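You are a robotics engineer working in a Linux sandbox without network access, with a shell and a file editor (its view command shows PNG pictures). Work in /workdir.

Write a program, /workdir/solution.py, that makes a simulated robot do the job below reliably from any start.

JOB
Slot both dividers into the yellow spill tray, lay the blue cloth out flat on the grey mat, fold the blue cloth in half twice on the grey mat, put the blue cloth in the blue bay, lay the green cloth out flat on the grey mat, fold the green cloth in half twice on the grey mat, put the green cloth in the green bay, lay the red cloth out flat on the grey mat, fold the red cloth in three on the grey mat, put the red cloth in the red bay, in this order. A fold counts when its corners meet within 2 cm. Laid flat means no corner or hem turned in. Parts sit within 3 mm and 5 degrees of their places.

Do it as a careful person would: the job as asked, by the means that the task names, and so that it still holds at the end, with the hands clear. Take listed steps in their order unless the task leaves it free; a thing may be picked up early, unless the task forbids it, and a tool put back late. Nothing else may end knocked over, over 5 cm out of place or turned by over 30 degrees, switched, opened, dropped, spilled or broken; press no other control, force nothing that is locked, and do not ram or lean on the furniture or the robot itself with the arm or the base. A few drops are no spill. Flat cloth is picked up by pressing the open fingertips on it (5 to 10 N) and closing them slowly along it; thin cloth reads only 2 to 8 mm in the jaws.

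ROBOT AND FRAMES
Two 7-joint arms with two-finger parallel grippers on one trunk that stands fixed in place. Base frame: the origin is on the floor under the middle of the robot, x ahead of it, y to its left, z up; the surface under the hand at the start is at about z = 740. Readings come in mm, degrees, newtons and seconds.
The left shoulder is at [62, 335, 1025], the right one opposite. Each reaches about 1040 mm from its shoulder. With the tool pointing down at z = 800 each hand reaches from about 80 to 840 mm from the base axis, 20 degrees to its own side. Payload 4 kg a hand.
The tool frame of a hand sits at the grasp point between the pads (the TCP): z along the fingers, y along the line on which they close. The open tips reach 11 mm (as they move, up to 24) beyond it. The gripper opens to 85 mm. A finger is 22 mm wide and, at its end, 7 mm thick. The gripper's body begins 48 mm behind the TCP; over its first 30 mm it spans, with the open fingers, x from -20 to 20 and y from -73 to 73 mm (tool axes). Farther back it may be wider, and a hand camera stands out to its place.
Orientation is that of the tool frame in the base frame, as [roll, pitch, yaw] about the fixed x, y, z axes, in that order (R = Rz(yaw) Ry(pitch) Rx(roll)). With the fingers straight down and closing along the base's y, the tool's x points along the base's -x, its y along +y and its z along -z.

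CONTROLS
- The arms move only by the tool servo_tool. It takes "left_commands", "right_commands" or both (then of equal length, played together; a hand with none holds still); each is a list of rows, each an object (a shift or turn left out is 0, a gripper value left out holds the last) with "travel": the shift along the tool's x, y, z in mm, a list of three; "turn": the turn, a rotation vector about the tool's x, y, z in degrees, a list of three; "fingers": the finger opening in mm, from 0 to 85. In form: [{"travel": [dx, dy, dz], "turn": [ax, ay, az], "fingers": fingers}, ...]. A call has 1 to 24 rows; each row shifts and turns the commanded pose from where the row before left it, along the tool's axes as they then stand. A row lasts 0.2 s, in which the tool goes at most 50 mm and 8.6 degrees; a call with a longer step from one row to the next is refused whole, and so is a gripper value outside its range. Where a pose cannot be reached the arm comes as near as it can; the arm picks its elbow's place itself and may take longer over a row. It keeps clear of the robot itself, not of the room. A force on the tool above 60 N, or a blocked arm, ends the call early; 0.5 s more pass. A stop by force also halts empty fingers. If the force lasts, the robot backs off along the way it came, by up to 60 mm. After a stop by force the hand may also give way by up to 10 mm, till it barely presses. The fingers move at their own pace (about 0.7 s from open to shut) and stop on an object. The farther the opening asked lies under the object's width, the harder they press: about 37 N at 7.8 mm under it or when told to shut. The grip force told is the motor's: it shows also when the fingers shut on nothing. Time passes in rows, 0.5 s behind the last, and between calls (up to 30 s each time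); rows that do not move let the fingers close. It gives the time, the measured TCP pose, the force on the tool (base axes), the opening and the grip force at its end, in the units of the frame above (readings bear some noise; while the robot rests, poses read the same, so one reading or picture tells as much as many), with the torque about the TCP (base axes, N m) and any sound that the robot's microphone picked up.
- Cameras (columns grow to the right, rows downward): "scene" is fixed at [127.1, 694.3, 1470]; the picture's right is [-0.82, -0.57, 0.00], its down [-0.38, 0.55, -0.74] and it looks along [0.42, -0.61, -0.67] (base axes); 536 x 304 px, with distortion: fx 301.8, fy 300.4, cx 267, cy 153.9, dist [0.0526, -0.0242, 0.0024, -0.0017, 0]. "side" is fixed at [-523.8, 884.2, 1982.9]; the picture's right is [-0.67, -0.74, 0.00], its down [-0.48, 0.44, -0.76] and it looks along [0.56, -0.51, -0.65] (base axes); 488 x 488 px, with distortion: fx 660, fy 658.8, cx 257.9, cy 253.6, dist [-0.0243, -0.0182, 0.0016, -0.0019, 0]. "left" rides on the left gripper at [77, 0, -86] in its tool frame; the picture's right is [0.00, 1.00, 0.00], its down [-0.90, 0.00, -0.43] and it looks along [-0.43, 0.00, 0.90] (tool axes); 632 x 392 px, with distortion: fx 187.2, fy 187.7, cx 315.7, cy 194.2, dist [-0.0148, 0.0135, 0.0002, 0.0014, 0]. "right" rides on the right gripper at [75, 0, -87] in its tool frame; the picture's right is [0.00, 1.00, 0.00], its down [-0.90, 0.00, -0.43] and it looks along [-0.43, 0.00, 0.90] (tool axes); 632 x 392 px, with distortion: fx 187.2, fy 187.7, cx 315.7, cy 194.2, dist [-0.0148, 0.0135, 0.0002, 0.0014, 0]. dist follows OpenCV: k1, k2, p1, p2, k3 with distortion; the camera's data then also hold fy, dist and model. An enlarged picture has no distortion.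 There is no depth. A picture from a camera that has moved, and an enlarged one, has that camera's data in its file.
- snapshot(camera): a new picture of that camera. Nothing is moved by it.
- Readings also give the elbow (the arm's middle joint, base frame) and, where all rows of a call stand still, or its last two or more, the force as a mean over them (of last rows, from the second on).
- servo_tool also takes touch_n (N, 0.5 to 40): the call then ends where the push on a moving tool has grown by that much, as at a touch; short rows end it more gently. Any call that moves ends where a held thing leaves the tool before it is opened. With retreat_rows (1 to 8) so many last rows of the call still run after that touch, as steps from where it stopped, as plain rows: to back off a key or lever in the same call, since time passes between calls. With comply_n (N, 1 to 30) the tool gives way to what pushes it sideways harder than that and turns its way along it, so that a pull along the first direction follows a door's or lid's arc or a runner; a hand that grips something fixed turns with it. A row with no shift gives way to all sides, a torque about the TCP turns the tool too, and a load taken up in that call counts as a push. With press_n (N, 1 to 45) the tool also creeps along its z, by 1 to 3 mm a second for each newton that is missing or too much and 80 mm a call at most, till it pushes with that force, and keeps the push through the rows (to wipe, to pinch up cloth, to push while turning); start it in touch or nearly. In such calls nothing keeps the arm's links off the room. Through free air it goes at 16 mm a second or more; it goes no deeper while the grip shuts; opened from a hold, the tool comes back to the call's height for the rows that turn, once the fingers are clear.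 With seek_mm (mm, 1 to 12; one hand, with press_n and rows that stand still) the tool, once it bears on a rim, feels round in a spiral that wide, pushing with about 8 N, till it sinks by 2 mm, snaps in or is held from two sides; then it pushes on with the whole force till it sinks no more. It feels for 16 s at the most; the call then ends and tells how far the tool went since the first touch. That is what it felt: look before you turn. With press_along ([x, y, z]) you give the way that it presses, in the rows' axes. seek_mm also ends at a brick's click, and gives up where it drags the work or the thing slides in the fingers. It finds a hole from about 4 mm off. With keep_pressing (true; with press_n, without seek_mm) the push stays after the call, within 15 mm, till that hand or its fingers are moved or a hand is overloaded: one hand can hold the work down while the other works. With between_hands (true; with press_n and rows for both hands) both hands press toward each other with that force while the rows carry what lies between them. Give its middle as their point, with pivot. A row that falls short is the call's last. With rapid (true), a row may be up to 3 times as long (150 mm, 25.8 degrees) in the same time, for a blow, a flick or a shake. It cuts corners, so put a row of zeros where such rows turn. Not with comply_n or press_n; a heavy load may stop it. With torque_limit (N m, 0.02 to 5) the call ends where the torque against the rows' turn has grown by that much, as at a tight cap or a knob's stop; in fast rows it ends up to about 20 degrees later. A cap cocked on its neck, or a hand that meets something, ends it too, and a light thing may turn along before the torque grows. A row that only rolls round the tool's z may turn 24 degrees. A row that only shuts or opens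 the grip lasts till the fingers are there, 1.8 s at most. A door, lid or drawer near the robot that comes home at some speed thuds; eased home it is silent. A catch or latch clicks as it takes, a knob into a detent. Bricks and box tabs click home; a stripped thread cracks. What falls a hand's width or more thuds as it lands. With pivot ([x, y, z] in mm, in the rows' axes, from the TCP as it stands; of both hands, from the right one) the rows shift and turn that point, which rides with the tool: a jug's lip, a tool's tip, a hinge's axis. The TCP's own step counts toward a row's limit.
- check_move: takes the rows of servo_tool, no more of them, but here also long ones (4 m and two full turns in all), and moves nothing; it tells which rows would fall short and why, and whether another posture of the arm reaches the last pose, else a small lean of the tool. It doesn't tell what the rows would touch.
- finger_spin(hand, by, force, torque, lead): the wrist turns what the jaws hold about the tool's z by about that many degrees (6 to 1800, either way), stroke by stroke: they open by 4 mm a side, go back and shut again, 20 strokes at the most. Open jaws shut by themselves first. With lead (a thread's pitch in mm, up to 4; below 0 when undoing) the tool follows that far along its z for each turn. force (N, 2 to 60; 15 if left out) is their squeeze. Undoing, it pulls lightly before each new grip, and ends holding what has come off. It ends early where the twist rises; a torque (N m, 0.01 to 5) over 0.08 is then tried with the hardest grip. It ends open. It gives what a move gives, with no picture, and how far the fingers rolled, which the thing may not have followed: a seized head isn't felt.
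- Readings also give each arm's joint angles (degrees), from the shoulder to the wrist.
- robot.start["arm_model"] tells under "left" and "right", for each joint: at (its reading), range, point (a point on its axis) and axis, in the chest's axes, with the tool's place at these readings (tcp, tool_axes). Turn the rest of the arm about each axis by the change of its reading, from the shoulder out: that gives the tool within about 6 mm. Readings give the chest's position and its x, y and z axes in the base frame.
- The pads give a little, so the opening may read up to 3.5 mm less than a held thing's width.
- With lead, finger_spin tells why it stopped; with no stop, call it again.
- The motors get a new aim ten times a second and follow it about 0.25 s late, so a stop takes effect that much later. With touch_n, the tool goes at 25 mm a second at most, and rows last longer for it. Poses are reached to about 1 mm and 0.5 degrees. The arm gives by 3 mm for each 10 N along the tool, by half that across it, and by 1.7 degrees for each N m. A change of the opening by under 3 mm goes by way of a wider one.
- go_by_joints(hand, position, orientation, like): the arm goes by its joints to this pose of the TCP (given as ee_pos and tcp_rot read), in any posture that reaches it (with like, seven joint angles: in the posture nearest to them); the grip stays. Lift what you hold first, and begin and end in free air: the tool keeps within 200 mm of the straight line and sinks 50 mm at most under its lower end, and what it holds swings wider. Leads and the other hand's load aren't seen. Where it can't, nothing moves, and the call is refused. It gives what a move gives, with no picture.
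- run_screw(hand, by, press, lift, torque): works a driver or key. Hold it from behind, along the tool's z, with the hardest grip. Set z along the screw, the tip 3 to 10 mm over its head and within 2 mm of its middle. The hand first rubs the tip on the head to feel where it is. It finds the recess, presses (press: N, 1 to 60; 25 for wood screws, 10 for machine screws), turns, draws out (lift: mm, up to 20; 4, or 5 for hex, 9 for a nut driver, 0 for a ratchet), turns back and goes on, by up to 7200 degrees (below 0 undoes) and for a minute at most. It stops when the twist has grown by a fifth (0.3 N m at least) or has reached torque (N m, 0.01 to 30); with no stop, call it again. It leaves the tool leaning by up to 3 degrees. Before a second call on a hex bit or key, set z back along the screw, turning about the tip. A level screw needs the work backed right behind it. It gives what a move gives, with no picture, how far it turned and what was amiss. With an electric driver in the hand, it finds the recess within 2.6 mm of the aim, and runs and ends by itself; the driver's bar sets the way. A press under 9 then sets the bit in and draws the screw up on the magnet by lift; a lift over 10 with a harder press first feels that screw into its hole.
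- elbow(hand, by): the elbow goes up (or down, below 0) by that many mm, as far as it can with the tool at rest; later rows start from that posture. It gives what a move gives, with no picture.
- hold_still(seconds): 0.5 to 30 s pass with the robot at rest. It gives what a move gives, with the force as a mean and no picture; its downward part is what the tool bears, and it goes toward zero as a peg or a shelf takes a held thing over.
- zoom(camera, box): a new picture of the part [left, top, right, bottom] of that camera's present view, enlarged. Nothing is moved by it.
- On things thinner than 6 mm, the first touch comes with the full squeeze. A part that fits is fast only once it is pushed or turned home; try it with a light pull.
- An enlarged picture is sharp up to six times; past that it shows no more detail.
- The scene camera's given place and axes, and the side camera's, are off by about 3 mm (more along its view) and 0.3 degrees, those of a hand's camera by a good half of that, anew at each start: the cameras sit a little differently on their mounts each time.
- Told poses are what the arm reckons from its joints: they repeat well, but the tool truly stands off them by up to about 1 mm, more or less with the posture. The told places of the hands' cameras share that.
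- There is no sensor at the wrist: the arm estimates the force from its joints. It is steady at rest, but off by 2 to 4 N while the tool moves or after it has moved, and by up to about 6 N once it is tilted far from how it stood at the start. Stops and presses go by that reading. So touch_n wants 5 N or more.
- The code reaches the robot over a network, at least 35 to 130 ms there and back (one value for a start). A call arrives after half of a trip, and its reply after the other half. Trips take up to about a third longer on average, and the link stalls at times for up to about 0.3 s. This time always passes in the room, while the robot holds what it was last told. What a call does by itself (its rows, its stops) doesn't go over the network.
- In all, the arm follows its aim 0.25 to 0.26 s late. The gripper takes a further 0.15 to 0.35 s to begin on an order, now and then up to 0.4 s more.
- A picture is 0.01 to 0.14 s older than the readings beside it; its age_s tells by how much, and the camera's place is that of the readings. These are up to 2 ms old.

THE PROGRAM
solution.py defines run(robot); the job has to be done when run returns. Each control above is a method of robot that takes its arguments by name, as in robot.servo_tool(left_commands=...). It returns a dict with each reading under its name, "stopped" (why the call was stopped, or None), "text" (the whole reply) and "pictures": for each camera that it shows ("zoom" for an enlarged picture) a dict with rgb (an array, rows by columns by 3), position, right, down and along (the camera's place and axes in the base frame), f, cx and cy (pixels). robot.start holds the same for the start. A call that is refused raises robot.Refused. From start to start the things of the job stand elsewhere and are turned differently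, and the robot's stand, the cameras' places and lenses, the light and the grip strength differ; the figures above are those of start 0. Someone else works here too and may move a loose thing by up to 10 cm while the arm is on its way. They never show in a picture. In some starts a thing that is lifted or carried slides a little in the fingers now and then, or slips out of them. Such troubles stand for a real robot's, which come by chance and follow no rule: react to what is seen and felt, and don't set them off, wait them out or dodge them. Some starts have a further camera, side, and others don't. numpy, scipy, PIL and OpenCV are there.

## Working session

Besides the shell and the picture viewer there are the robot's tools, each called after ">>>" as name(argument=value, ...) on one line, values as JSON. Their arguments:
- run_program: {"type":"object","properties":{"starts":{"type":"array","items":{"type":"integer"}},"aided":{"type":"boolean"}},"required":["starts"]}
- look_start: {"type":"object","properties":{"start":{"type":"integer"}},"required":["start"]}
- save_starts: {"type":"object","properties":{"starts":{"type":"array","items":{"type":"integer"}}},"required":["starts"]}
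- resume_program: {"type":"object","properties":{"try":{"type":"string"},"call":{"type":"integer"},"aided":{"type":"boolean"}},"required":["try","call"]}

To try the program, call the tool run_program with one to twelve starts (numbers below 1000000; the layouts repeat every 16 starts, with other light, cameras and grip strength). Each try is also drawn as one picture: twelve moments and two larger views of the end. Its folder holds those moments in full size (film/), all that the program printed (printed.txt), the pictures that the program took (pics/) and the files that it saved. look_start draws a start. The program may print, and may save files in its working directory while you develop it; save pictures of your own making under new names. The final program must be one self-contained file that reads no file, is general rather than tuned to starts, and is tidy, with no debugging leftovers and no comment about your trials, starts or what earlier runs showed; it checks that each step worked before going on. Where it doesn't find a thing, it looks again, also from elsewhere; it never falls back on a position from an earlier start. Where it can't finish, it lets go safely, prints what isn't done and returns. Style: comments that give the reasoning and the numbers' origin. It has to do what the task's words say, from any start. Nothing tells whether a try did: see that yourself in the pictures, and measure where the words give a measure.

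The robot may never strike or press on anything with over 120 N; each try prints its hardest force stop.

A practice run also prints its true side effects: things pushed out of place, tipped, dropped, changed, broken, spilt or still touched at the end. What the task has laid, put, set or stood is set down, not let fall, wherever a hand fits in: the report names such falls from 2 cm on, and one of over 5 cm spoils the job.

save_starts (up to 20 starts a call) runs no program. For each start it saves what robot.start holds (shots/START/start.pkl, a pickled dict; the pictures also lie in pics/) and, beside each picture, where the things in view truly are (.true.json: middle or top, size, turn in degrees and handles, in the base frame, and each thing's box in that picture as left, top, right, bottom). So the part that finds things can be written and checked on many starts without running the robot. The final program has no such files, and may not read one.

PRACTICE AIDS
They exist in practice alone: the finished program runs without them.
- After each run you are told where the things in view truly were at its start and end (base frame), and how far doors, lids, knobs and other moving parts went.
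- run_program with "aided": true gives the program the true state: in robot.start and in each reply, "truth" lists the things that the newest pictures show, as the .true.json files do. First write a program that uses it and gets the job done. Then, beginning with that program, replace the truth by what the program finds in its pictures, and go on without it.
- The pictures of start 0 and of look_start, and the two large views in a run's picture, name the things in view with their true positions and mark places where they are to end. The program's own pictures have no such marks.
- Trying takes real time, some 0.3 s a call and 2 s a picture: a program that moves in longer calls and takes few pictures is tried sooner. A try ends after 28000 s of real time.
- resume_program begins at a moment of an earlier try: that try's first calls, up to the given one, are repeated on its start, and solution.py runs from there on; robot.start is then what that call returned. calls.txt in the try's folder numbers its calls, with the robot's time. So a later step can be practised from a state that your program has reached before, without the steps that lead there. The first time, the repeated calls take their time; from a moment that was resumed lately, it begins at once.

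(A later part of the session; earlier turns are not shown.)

View /tmp/m.png

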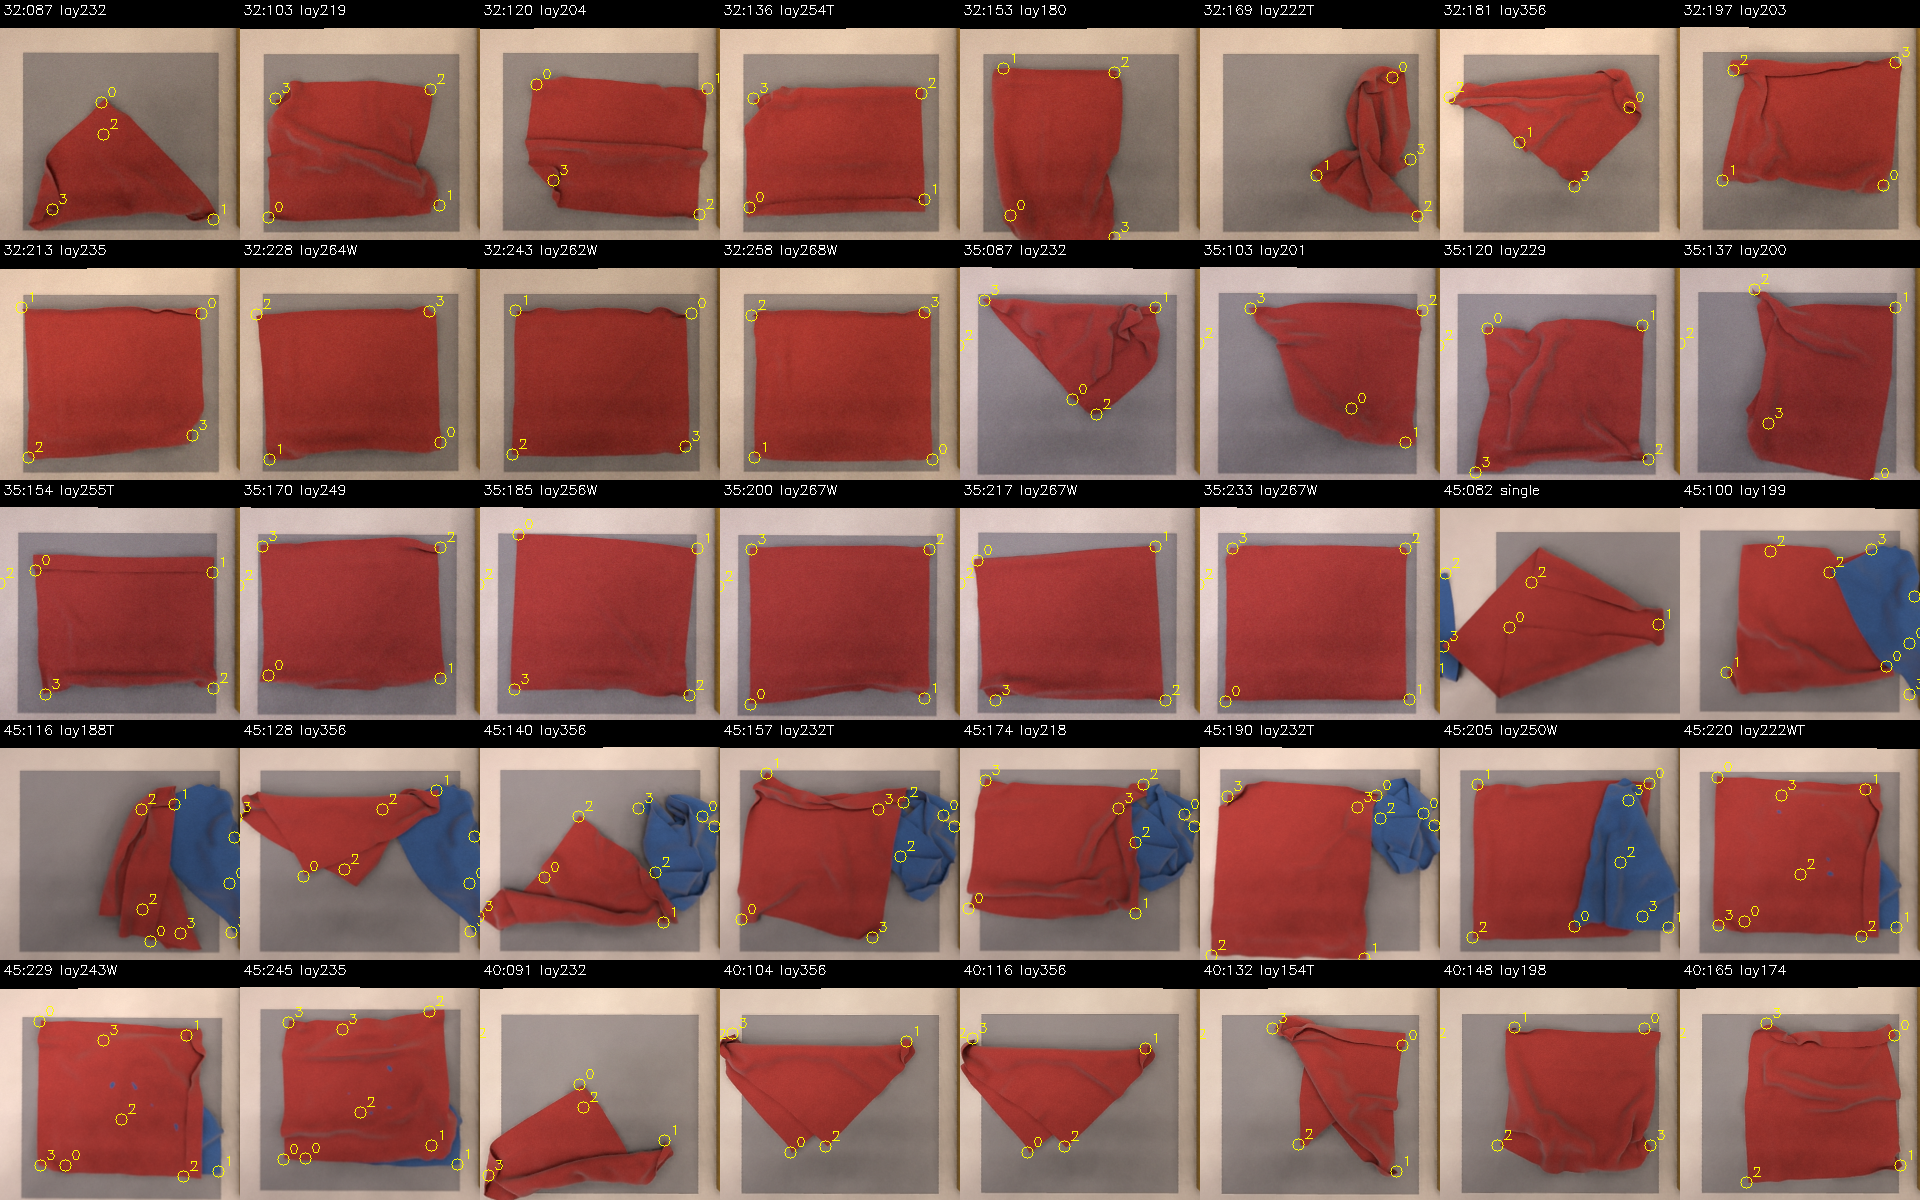

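```bash
cd /workdir; wc -l dev/{a_core,b_cloth_see,c_see,c_room,e_div,d_cloth,dbg,xlib,xroom,xdiv}.py; cat dev/a_core.py
```

```text
   321 dev/a_core.py
   186 dev/b_cloth_see.py
   160 dev/c_see.py
   147 dev/c_room.py
   146 dev/e_div.py
   594 dev/d_cloth.py
    29 dev/dbg.py
    31 dev/xlib.py
   127 dev/xroom.py
    20 dev/xdiv.py
  1761 total
import itertools
import math

import numpy as np
import cv2
from scipy import ndimage, optimize
from scipy.spatial.transform import Rotation

HANDS = ('left', 'right')
X, Y, UP = np.array([1., 0.]), np.array([0., 1.]), np.array([0., 0., 1.])
TABLE = 740.
MAT, MAT_TOP = np.array([300., 330.]), TABLE + 1
TRAY, FLOOR, RIM = np.array([346., 308.]), TABLE + 4, TABLE + 34
THICK, HIGH = 4., 40.
CLOTHS = {'blue': (260, 260), 'green': (260, 260), 'red': (260, 300)}
TIP = 24.  # The shut fingertips end this far beyond the TCP.


class Trouble(Exception):
    """A step has failed; the text tells which."""


# ---------------------------------------------------------------- geometry

def vec(*parts):
    return np.concatenate([np.atleast_1d(p) for p in parts], dtype=float)


def unit(v):
    return np.asarray(v, float) / max(norm(v), 1e-9)


def norm(v):
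    return math.hypot(*v)


def heading(v):
    return math.degrees(math.atan2(v[1], v[0]))


def along(degrees):
    return np.array([math.cos(math.radians(degrees)), math.sin(math.radians(degrees))])


def normal(v):
    return np.array([-v[1], v[0]], float)


def arc(cosine):
    return math.degrees(math.acos(min(max(cosine, -1), 1)))


def wrap(degrees, period=360.):
    return (degrees + period / 2) % period - period / 2


def turn_about(axis, degrees):
    return cv2.Rodrigues(unit(axis) * np.radians(degrees))[0]


def tipped(lean, toward):
    """The turn that tips downward fingers by `lean` degrees toward the heading `toward`."""
    return turn_about((*along(toward - 90), 0), lean)


def hand_down(camera_side, lean=0., toward=0.):
    """Fingers down, with the hand camera (the tool's x) on the side of the given heading."""
    return tipped(lean, toward) @ turn_about(UP, camera_side) @ np.diag([1., -1., -1.])


def ring(centre, radius, z):
    return np.array([vec(centre[:2] + radius * along(a), z) for a in range(0, 360, 15)])


# ---------------------------------------------------------------- cameras

def project(pic, points):
    """Pixels of base-frame points; points behind the camera land far outside the picture."""
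    d = np.asarray(points, float) - pic['position']
    depth = np.maximum(d @ pic['along'], 1e-3)
    x, y = np.clip(d @ pic['right'] / depth, -3, 3), np.clip(d @ pic['down'] / depth, -3, 3)
    if pic.get('dist') is not None:
        k1, k2, p1, p2, k3 = pic['dist']
        r2 = x * x + y * y
        gain = 1 + np.minimum(r2, 4) * (k1 + np.minimum(r2, 4) * (k2 + np.minimum(r2, 4) * k3))
        x, y = (x * gain + 2 * p1 * x * y + p2 * (r2 + 2 * x * x),
                y * gain + p1 * (r2 + 2 * y * y) + 2 * p2 * x * y)
    return np.stack([pic['f'] * x + pic['cx'], pic.get('fy', pic['f']) * y + pic['cy']], -1)


def sample(pic, points, image=None):
    """The picture's values at base-frame points (a grid of them), and which of them are in view."""
    image = pic['rgb'] if image is None else image
    uv = project(pic, points).astype(np.float32)
    seen = (uv[..., 0] >= 0) & (uv[..., 0] <= image.shape[1] - 1) & (uv[..., 1] >= 0) & (uv[..., 1] <= image.shape[0] - 1)
    return cv2.remap(image, uv[..., 0], uv[..., 1], cv2.INTER_LINEAR, borderMode=cv2.BORDER_REPLICATE), seen


class Plan:
    """A picture redrawn as a map of the level plane at height z: columns along x, rows along y."""

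    def __init__(self, pic, low, high, z, cell):
        self.pic, self.low, self.z, self.cell = pic, vec(low), z, cell
        x, y = np.meshgrid(np.arange(low[0], high[0], cell), np.arange(low[1], high[1], cell))
        self.xy = np.stack([x, y], -1)
        self.rgb, self.seen = sample(pic, np.dstack([x, y, np.full_like(x, z)]))

    def map(self, image):
        """An image that was made from the picture, redrawn likewise."""
        return sample(self.pic, np.dstack([self.xy, np.full(self.seen.shape, self.z)]), image)[0]

    def to_mm(self, pixels):
        return self.low + np.asarray(pixels, float) * self.cell

    def to_px(self, points):
        return (np.asarray(points, float)[..., :2] - self.low) / self.cell


# ---------------------------------------------------------------- arms

class Chain:
    """An arm with its elbow straight up, by the lengths in robot.start, to choose poses that it reaches with ease."""

    def __init__(self, start, hand):
        model = start['arm_model'][hand]
        points, axes, tcp = np.array(model['point']), np.array(model['axis']), vec(model['tcp'])
        self.shoulder = vec(points[0][:2], points[1][2]) + start['chest position']
        links = np.diff([points[1], points[3], points[5], tcp], axis=0)
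        self.lengths = np.linalg.norm(links, axis=1)
        # The two arms count their rolling joints in opposite senses.
        self.senses = np.sign([axes[0][2], 1, 1, 1, axes[4] @ links[1], 1, axes[6] @ links[2]])

    def solve(self, pos, rot):
        """The joint angles, the elbow and the wrist at a pose."""
        upper, fore, hand = self.lengths
        wrist = pos - hand * rot[:, 2]
        span = wrist - self.shoulder
        bend = arc((span @ span - upper ** 2 - fore ** 2) / (2 * upper * fore))
        lift = heading((span[2], norm(span[:2]))) - heading(upper * X + fore * along(bend))
        (x, y), (c, s) = along(heading(span)), along(lift + bend)
        rest = np.array([[c * x, c * y, -s], [-y, x, 0], [s * x, s * y, c]]) @ rot * (-1, -1, 1)
        joints = self.senses * (heading(span), lift, 0, bend, heading(rest[:, 2]), arc(rest[2, 2]), heading((-rest[2, 0], rest[2, 1])))
        return joints, self.shoulder + upper * along(lift)[[1, 1, 0]] * (x, y, 1), wrist

    def posture(self, pos, rot):
        """The joint angles at a pose, or None if it is out of easy reach."""
        joints = self.solve(pos, rot)[0]
        # Some ten degrees inside the ranges, and clear of a straight elbow or wrist, where the arm swings about.
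        return joints if 20 < joints[3] < 138 and abs(joints[4]) < 120 and 16 < joints[5] < 110 and abs(joints[6]) < 166 else None

    def body(self, pose):
        """The arm, hand and camera, as spheres (x, y, z, radius)."""
        (pos, rot), (_, elbow, wrist) = pose, self.solve(*pose)
        links = np.vstack([np.linspace(self.shoulder, elbow, 8), np.linspace(elbow, wrist, 8), np.linspace(wrist, pos - 142 * rot[:, 2], 4)])
        hand = np.array([[0, 0, 5, 18], [0, 30, -40, 24], [0, -30, -40, 24], [0, 0, -90, 42], [76, 25, -100, 28], [76, -25, -100, 28]])
        return np.vstack([np.c_[links, [42] * 8 + [50] * 12], np.c_[pos + hand[:, :3] @ rot.T, hand[:, 3]]])


def clearance(a, b):
    return float((np.linalg.norm(a[:, None, :3] - b[:, :3], axis=2) - a[:, 3:] - b[:, 3]).min())


def rows_through(poses):
    """The rows of servo_tool that lead from each pose to the next."""
    return [{'travel': (r0.T @ (p1 - p0)).tolist(), 'turn': Rotation.from_matrix(r0.T @ r1).as_rotvec(degrees=True).tolist()}
            for (p0, r0), (p1, r1) in zip(poses, poses[1:])]


class Rig:
    """The robot, moved by poses in the base frame."""

    def __init__(self, robot):
        self.robot, self.reply = robot, robot.start
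        self.chain = {h: Chain(robot.start, h) for h in HANDS}
        self.mount = {}
        self.trim = {h: np.zeros(3) for h in HANDS}  # How far each camera truly sits from its told place, in tool axes.
        for h in HANDS:
            pic, rot = robot.start['pictures'][h], self.rot(h)
            self.mount[h] = dict(pic, position=rot.T @ (pic['position'] - self.pos(h)),
                                 **{k: rot.T @ pic[k] for k in ('right', 'down', 'along')})

    def call(self, control, **arguments):
        reply = getattr(self.robot, control)(**arguments)
        if 'left_ee_pos' in reply:
            self.reply = reply
        return reply

    def pos(self, hand):
        return vec(self.reply[hand + '_ee_pos'])

    def rot(self, hand):
        return Rotation.from_euler('xyz', self.reply[hand + '_tcp_rot'], degrees=True).as_matrix()

    def gap(self, hand):
        return self.reply[hand + '_finger_gap']

    def force(self, hand):
        return vec(self.reply[hand + '_contact_force'])

    def outward(self, hand, point):
        """Heading from the shoulder to the point. With the camera on that side the wrist roll is mid-range."""
        return heading(point[:2] - self.chain[hand].shoulder[:2])

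    def reaches(self, hand, pos, rot):
        return self.chain[hand].posture(pos, rot) is not None

    def reset_posture(self, hand, pos, rot):
        try:
            self.call('go_by_joints', hand=hand, position=pos.tolist(), like=self.chain[hand].solve(pos, rot)[0].tolist(),
                      orientation=Rotation.from_matrix(rot).as_euler('xyz', degrees=True).tolist())
        except self.robot.Refused:
            self.move({hand: (pos, rot)})

    def tilt_and_spin(self, hand, pos, rot):
        """An orientation as a tilt of the fingers and a spin about the vertical. The spin is counted
        round the middle of the wrist's range, so that a turn never passes the wrist's end stop."""
        axis = vec(-normal(rot[:, 2]), 0)
        tilt = unit(axis) * np.arctan2(norm(axis), -rot[2, 2])
        spin = heading(rot[:, 0] @ cv2.Rodrigues(tilt)[0])
        middle = self.outward(hand, pos - 300 * rot[:, 2])
        return vec(tilt, middle + wrap(spin - middle))

    def tracks(self, ways, step):
        """The hands' poses row by row, as they go together through lists of poses (position,
        orientation; None keeps it), at most `step` mm a row."""
        ways = {h: w if isinstance(w, list) else [w] for h, w in ways.items()}
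        states = {h: [vec(self.pos(h), self.tilt_and_spin(h, self.pos(h), self.rot(h)))] for h in ways}
        for k in range(max(len(w) for w in ways.values())):
            goals, count = {}, 1
            for h, way in ways.items():
                pos, rot = way[min(k, len(way) - 1)]
                last = states[h][-1]
                goals[h] = vec(last[:3] if pos is None else pos,
                               last[3:] if rot is None else self.tilt_and_spin(h, last[:3] if pos is None else pos, rot))
                change = goals[h] - last
                # A row may turn 8.6 degrees.
                turn = np.hypot(np.degrees(norm(change[3:6])), change[6])
                count = max(count, int(np.ceil(norm(change[:3]) / step - 1e-6)), int(np.ceil(turn / 8.)))
            for h in ways:
                states[h] += list(np.linspace(states[h][-1], goals[h], count + 1)[1:])
        return {h: [(s[:3], Rotation.from_rotvec(s[3:6]).as_matrix() @ hand_down(s[6])) for s in states[h]] for h in ways}

    def crowding(self, ways):
        """How much and how long the two arms come within 15 mm of each other on these ways."""
        tracks = self.tracks(ways, 30.)
        return sum(max(15 - clearance(*pair), 0) ** 2 for pair in zip(*(map(self.chain[h].body, tracks[h]) for h in HANDS)))

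    def move(self, ways, step=48., fingers=None, **options):
        """Move one hand or both along their tracks. Returns why the move was stopped, or None."""
        rows = {h: rows_through(track) for h, track in self.tracks(ways, step).items()}
        for h in rows:
            opening = fingers.get(h) if isinstance(fingers, dict) else fingers
            if opening is not None:
                rows[h][0]['fingers'] = float(opening)
        return self.play(rows, **options)

    def follow(self, ways, step):
        """Like move, but after a stop the hands go on from the leg on which they stand."""
        for _ in range(3):
            hand = next(iter(ways))
            points = np.array([self.pos(hand)] + [pos for pos, _ in ways[hand]])
            stopped = self.move(ways, step)
            if not stopped or 'arm on' in stopped:
                return
            detours = (np.linalg.norm(points[:-1] - self.pos(hand), axis=1) + np.linalg.norm(points[1:] - self.pos(hand), axis=1)
                       - np.linalg.norm(np.diff(points, axis=0), axis=1))
            ways = {h: way[int(detours.argmin()):] for h, way in ways.items()}

    def play(self, rows, **options):
        for first in range(0, len(next(iter(rows.values()))), 24):
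            self.call('servo_tool', **{h + '_commands': r[first:first + 24] for h, r in rows.items()}, **options)
            if self.reply['stopped']:
                return self.reply['stopped']
        return None

    def set_fingers(self, hands, *openings, **options):
        return self.play({h: [{'fingers': float(w)} for w in openings] for h in hands}, **options)

    def camera(self, hand, pos=None, rot=None):
        """The hand camera's data with the tool at the given pose, or as it stands."""
        pos, rot = (self.pos(hand), self.rot(hand)) if pos is None else (pos, rot)
        mount = self.mount[hand]
        return dict(mount, position=pos + rot @ mount['position'], **{k: rot @ mount[k] for k in ('right', 'down', 'along')})

    def wide_view(self, hand):
        """The part of the hand camera's picture that lies above the fingers."""
        pic = self.call('snapshot', camera=hand)['pictures'][hand]
        return dict(pic, rgb=pic['rgb'][:int(pic['cy']) + 8])

    def close_up(self, hand, points):
        """An enlarged picture of the hand's camera that takes in the points."""
        cam = self.camera(hand)
        size = vec(cam['rgb'].shape[1::-1])
        uv = project(cam, points)
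        # An enlargement is sharp up to six times.
        half = np.minimum(np.maximum(np.ptp(uv, axis=0), size / 6), size) / 2
        middle = np.clip((uv.min(0) + uv.max(0)) / 2, half, size - half)
        box = np.round(vec(middle - half, middle + half)).astype(int).tolist()
        pic = self.call('zoom', camera=hand, box=box)['pictures']['zoom']
        return dict(pic, position=pic['position'] + self.rot(hand) @ self.trim[hand])

    def view_pose(self, hand, point, distance, camera_side=None):
        """A pose that shows the point clear of the fingers, as nearly from above as the reach allows."""
        out = self.outward(hand, point)
        for lean in (0, 8, 16, 24, 32, 40, 48):
            rot = hand_down(out if camera_side is None else camera_side, lean, out)
            # Above the fingers the picture spans from 0.37 ahead of the tool's z to 0.59 behind it, per unit of distance.
            pos = point - rot @ (distance * unit([-0.11, 0, 1]) + self.mount[hand]['position'])
            if self.reaches(hand, pos, rot):
                return pos, rot
        raise Trouble('no view of a thing at %s' % np.round(point))

    def side_view(self, hand, point, toward, elevation, distance):
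        """A pose that shows the point from the side, looking along the heading `toward`."""
        sight = vec(np.cos(np.radians(elevation)) * along(toward), -np.sin(np.radians(elevation)))
        for side, lean in ((toward, 95), (toward, 85), (toward, 75), (toward + 180, 60), (toward + 180, 70)):
            rot = hand_down(side, lean - elevation, toward)
            pos = point - distance * sight - rot @ self.mount[hand]['position']
            if self.reaches(hand, pos, rot):
                return pos, rot
        raise Trouble('no view of a thing at %s' % np.round(point))
```

```bash
cd /workdir; cat dev/c_room.py
```

```text
# ---------------------------------------------------------------- the workplace

class Room:
    """Where the mat, the tray and its bays are, and how the hands go about above them."""

    def __init__(self, rig):
        self.rig = rig
        self.mat = self.tray = None
        self.labels = {}

    # -- going about

    def park(self, hand):
        """Beside the mat, out of the other hand's way and view."""
        middle = 0 if self.mat is None else self.mat[1]
        return vec(420, middle + (340 if hand == 'left' else -380), TABLE + 220), hand_down(0)

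    def posture(self, hand, pose, least_bend):
        """The joint angles at a pose in easy reach, or None; also if the hand's knuckles or camera would touch the tray."""
        joints = self.rig.chain[hand].posture(*pose)
        # With its wrist nearly straight an arm swings its elbow out, and on the right there is a wall.
        if joints is None or (hand == 'right' and joints[5] < least_bend):
            return None
        parts = pose[0] + np.array([[0, 58, -58], [0, -58, -58], [100, 0, -95]]) @ pose[1].T
        return None if (self.over_tray(parts[:, :2], 14) & (parts[:, 2] < RIM + 20)).any() else joints

    def travel(self, poses, fingers=None):
        """Go to the poses through free air; a hand with none is parked."""
        rig = self.rig
        poses = {h: poses.get(h) or self.park(h) for h in HANDS}
        ways = {h: [pose] for h, pose in poses.items()}
        # From a straight or overturned wrist, the elbow would swing far out on the way.
        for h in HANDS:
            if rig.reply[h + '_joint angles'][5] < 8:
                rig.move({h: (vec(rig.pos(h)[:2], max(rig.pos(h)[2], TABLE + 180)), None)})
                rig.reset_posture(h, *self.park(h))
        # Hands that are close together part before they turn, and turn before they come together.
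        for end in ({h: (rig.pos(h), rig.rot(h)) for h in HANDS}, poses):
            between = (end['left'][0] - end['right'][0])[:2]
            if norm(between) < 200:
                for h, side in zip(HANDS, (1, -1)):
                    pos, rot = end[h]
                    places = [pos + vec(side * (a * unit(between) + b * Y), 20) for a, b in ((50, 50), (25, 70), (0, 70), (0, 0))]
                    ways[h].insert(-1, (next((p for p in places if rig.reaches(h, p, rot)), pos), rot))
        # Where they would meet on the way, one waits for the other, or both go by their parking places.
        orders = [ways] + [dict(ways, **{h: [(None, None)] * len(ways[h]) + ways[h]}) for h in HANDS[::-1]]
        orders.append({h: [*ways[h][:-1][:1], self.park(h), *ways[h][-2:]] for h in HANDS})
        return rig.move(min(enumerate(orders), key=lambda order: rig.crowding(order[1]) + 60 * order[0])[1], fingers=fingers)

    def present(self, hand, pose):
        """Bring the hand's camera to a view. The elbows wander as the arms work, and are put back up here."""
        poses = {h: pose if h == hand else self.park(h) for h in HANDS}
        self.travel(poses)
        for h in HANDS:
            if abs(self.rig.reply[h + '_joint angles'][2]) > 25:
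                self.rig.reset_posture(h, *poses[h])

    def approach(self, poses, fingers):
        """Come down on the poses from above. Tells whether the hands got there."""
        rig = self.rig
        self.travel({h: (vec(pos[:2], max(pos[2], TABLE + 96)), rot) for h, (pos, rot) in poses.items()}, fingers)
        if any(norm((rig.pos(h) - pos)[:2]) > 8 for h, (pos, _) in poses.items()):
            return False
        rig.move(poses)
        return all(norm((rig.pos(h) - pos)[:2]) < 8 for h, (pos, _) in poses.items())

    # -- looking about

    def search(self, spot, near):
        """What spot(picture) finds in the wide views over the table, beginning at `near`; one by one."""
        views = [vec(x, y) for x in (420, 600, 790) for y in (-250, 230)]
        for point in [vec(near)] + sorted(views, key=lambda p: norm(p - near)):
            hand = 'left' if point[1] > -60 else 'right'
            try:
                self.present(hand, self.rig.view_pose(hand, vec(point, TABLE), 450, 0))
            except Trouble:
                continue
            found = spot(self.rig.wide_view(hand))
            if found is not None:
                yield found

    def view_mat(self, place, side):
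        self.present('left', self.rig.view_pose('left', vec(place[:2], MAT_TOP), 400, side))
        return spot_mat(self.rig.close_up('left', ring(place, 215, MAT_TOP)))

    def find_mat(self):
        """Two opposite views give the mat's true place, and so the error of the camera that is to measure the cloths."""
        rig = self.rig
        for place in self.search(spot_mat, vec(self.tray[0], self.tray[1] + TRAY[1])):
            first, second = (self.view_mat(place, rig.outward('left', place) + side) for side in (-90, 90))
            if first is not None and second is not None and norm(first - second) < 20:
                self.mat = (first + second)[:2] / 2
                rig.trim['left'] = rig.rot('left').T @ (vec(self.mat, MAT_TOP) - second)
                return
        raise Trouble('the mat is not to be seen')

    def view_tray(self, place, side):
        """A picture of the whole tray from above, and the tray's place by it (None if it isn't there)."""
        rig = self.rig
        self.present('right', rig.view_pose('right', vec(place[:2], RIM), 360, side))
        pic = rig.close_up('right', block(place, vec(TRAY + 24, 0), RIM))
        guess = spot_tray(pic)
        place, share = fit_tray(pic, place if guess is None else guess)
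        return pic, place[:3] if share > 0.7 else None

    def find_tray(self):
        """The camera sits a mm or two off its told place, which cancels between two opposite views.
        Returns the last picture and the tray's place as that shows it."""
        known = [] if self.tray is None else [self.tray]
        for place in itertools.chain(known, self.search(spot_tray, known[0][:2] if known else vec(450, -250))):
            first = self.view_tray(place, -90)[1]
            if first is not None:
                pic, second = self.view_tray(first, 90)
                if second is not None and norm(first - second) < 12:
                    self.tray = (first + second) / 2
                    return pic, second
        raise Trouble('the tray is not to be seen')

    def check_tray(self):
        """One view, good to 3 mm, tells whether the tray has been moved."""
        place = self.view_tray(self.tray, -90)[1]
        if place is None or norm((place - self.tray)[:2]) > 7 or abs(place[2] - self.tray[2]) > 2:
            self.find_tray()

    def read_labels(self, pic, seen):
        """Each bay has a label of its colour in its middle."""
        plan = Plan(pic, seen[:2] - TRAY / 2, seen[:2] + TRAY / 2, FLOOR, 1.)
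        for colour in CLOTHS:
            points = largest_patch(plan, ndimage.binary_fill_holes(plan.map(colour_strength(pic['rgb'], colour)) > 0.42), 1000)
            if points is None:
                raise Trouble('the %s bay is not to be seen' % colour)
            self.labels[colour] = (points.mean(0) - seen[:2]) @ turn_about(UP, seen[2])[:2, :2]

    def in_tray(self, offset, tray=None):
        tray = self.tray if tray is None else tray
        return tray[:2] + turn_about(UP, tray[2])[:2, :2] @ offset

    def over_tray(self, xy, margin=4):
        return (np.abs((xy - self.tray[:2]) @ turn_about(UP, self.tray[2])[:2, :2]) < TRAY / 2 + margin).all(-1)

    def survey(self):
        for h in HANDS:
            self.rig.reset_posture(h, *self.park(h))
        self.read_labels(*self.find_tray())
        self.find_mat()
```

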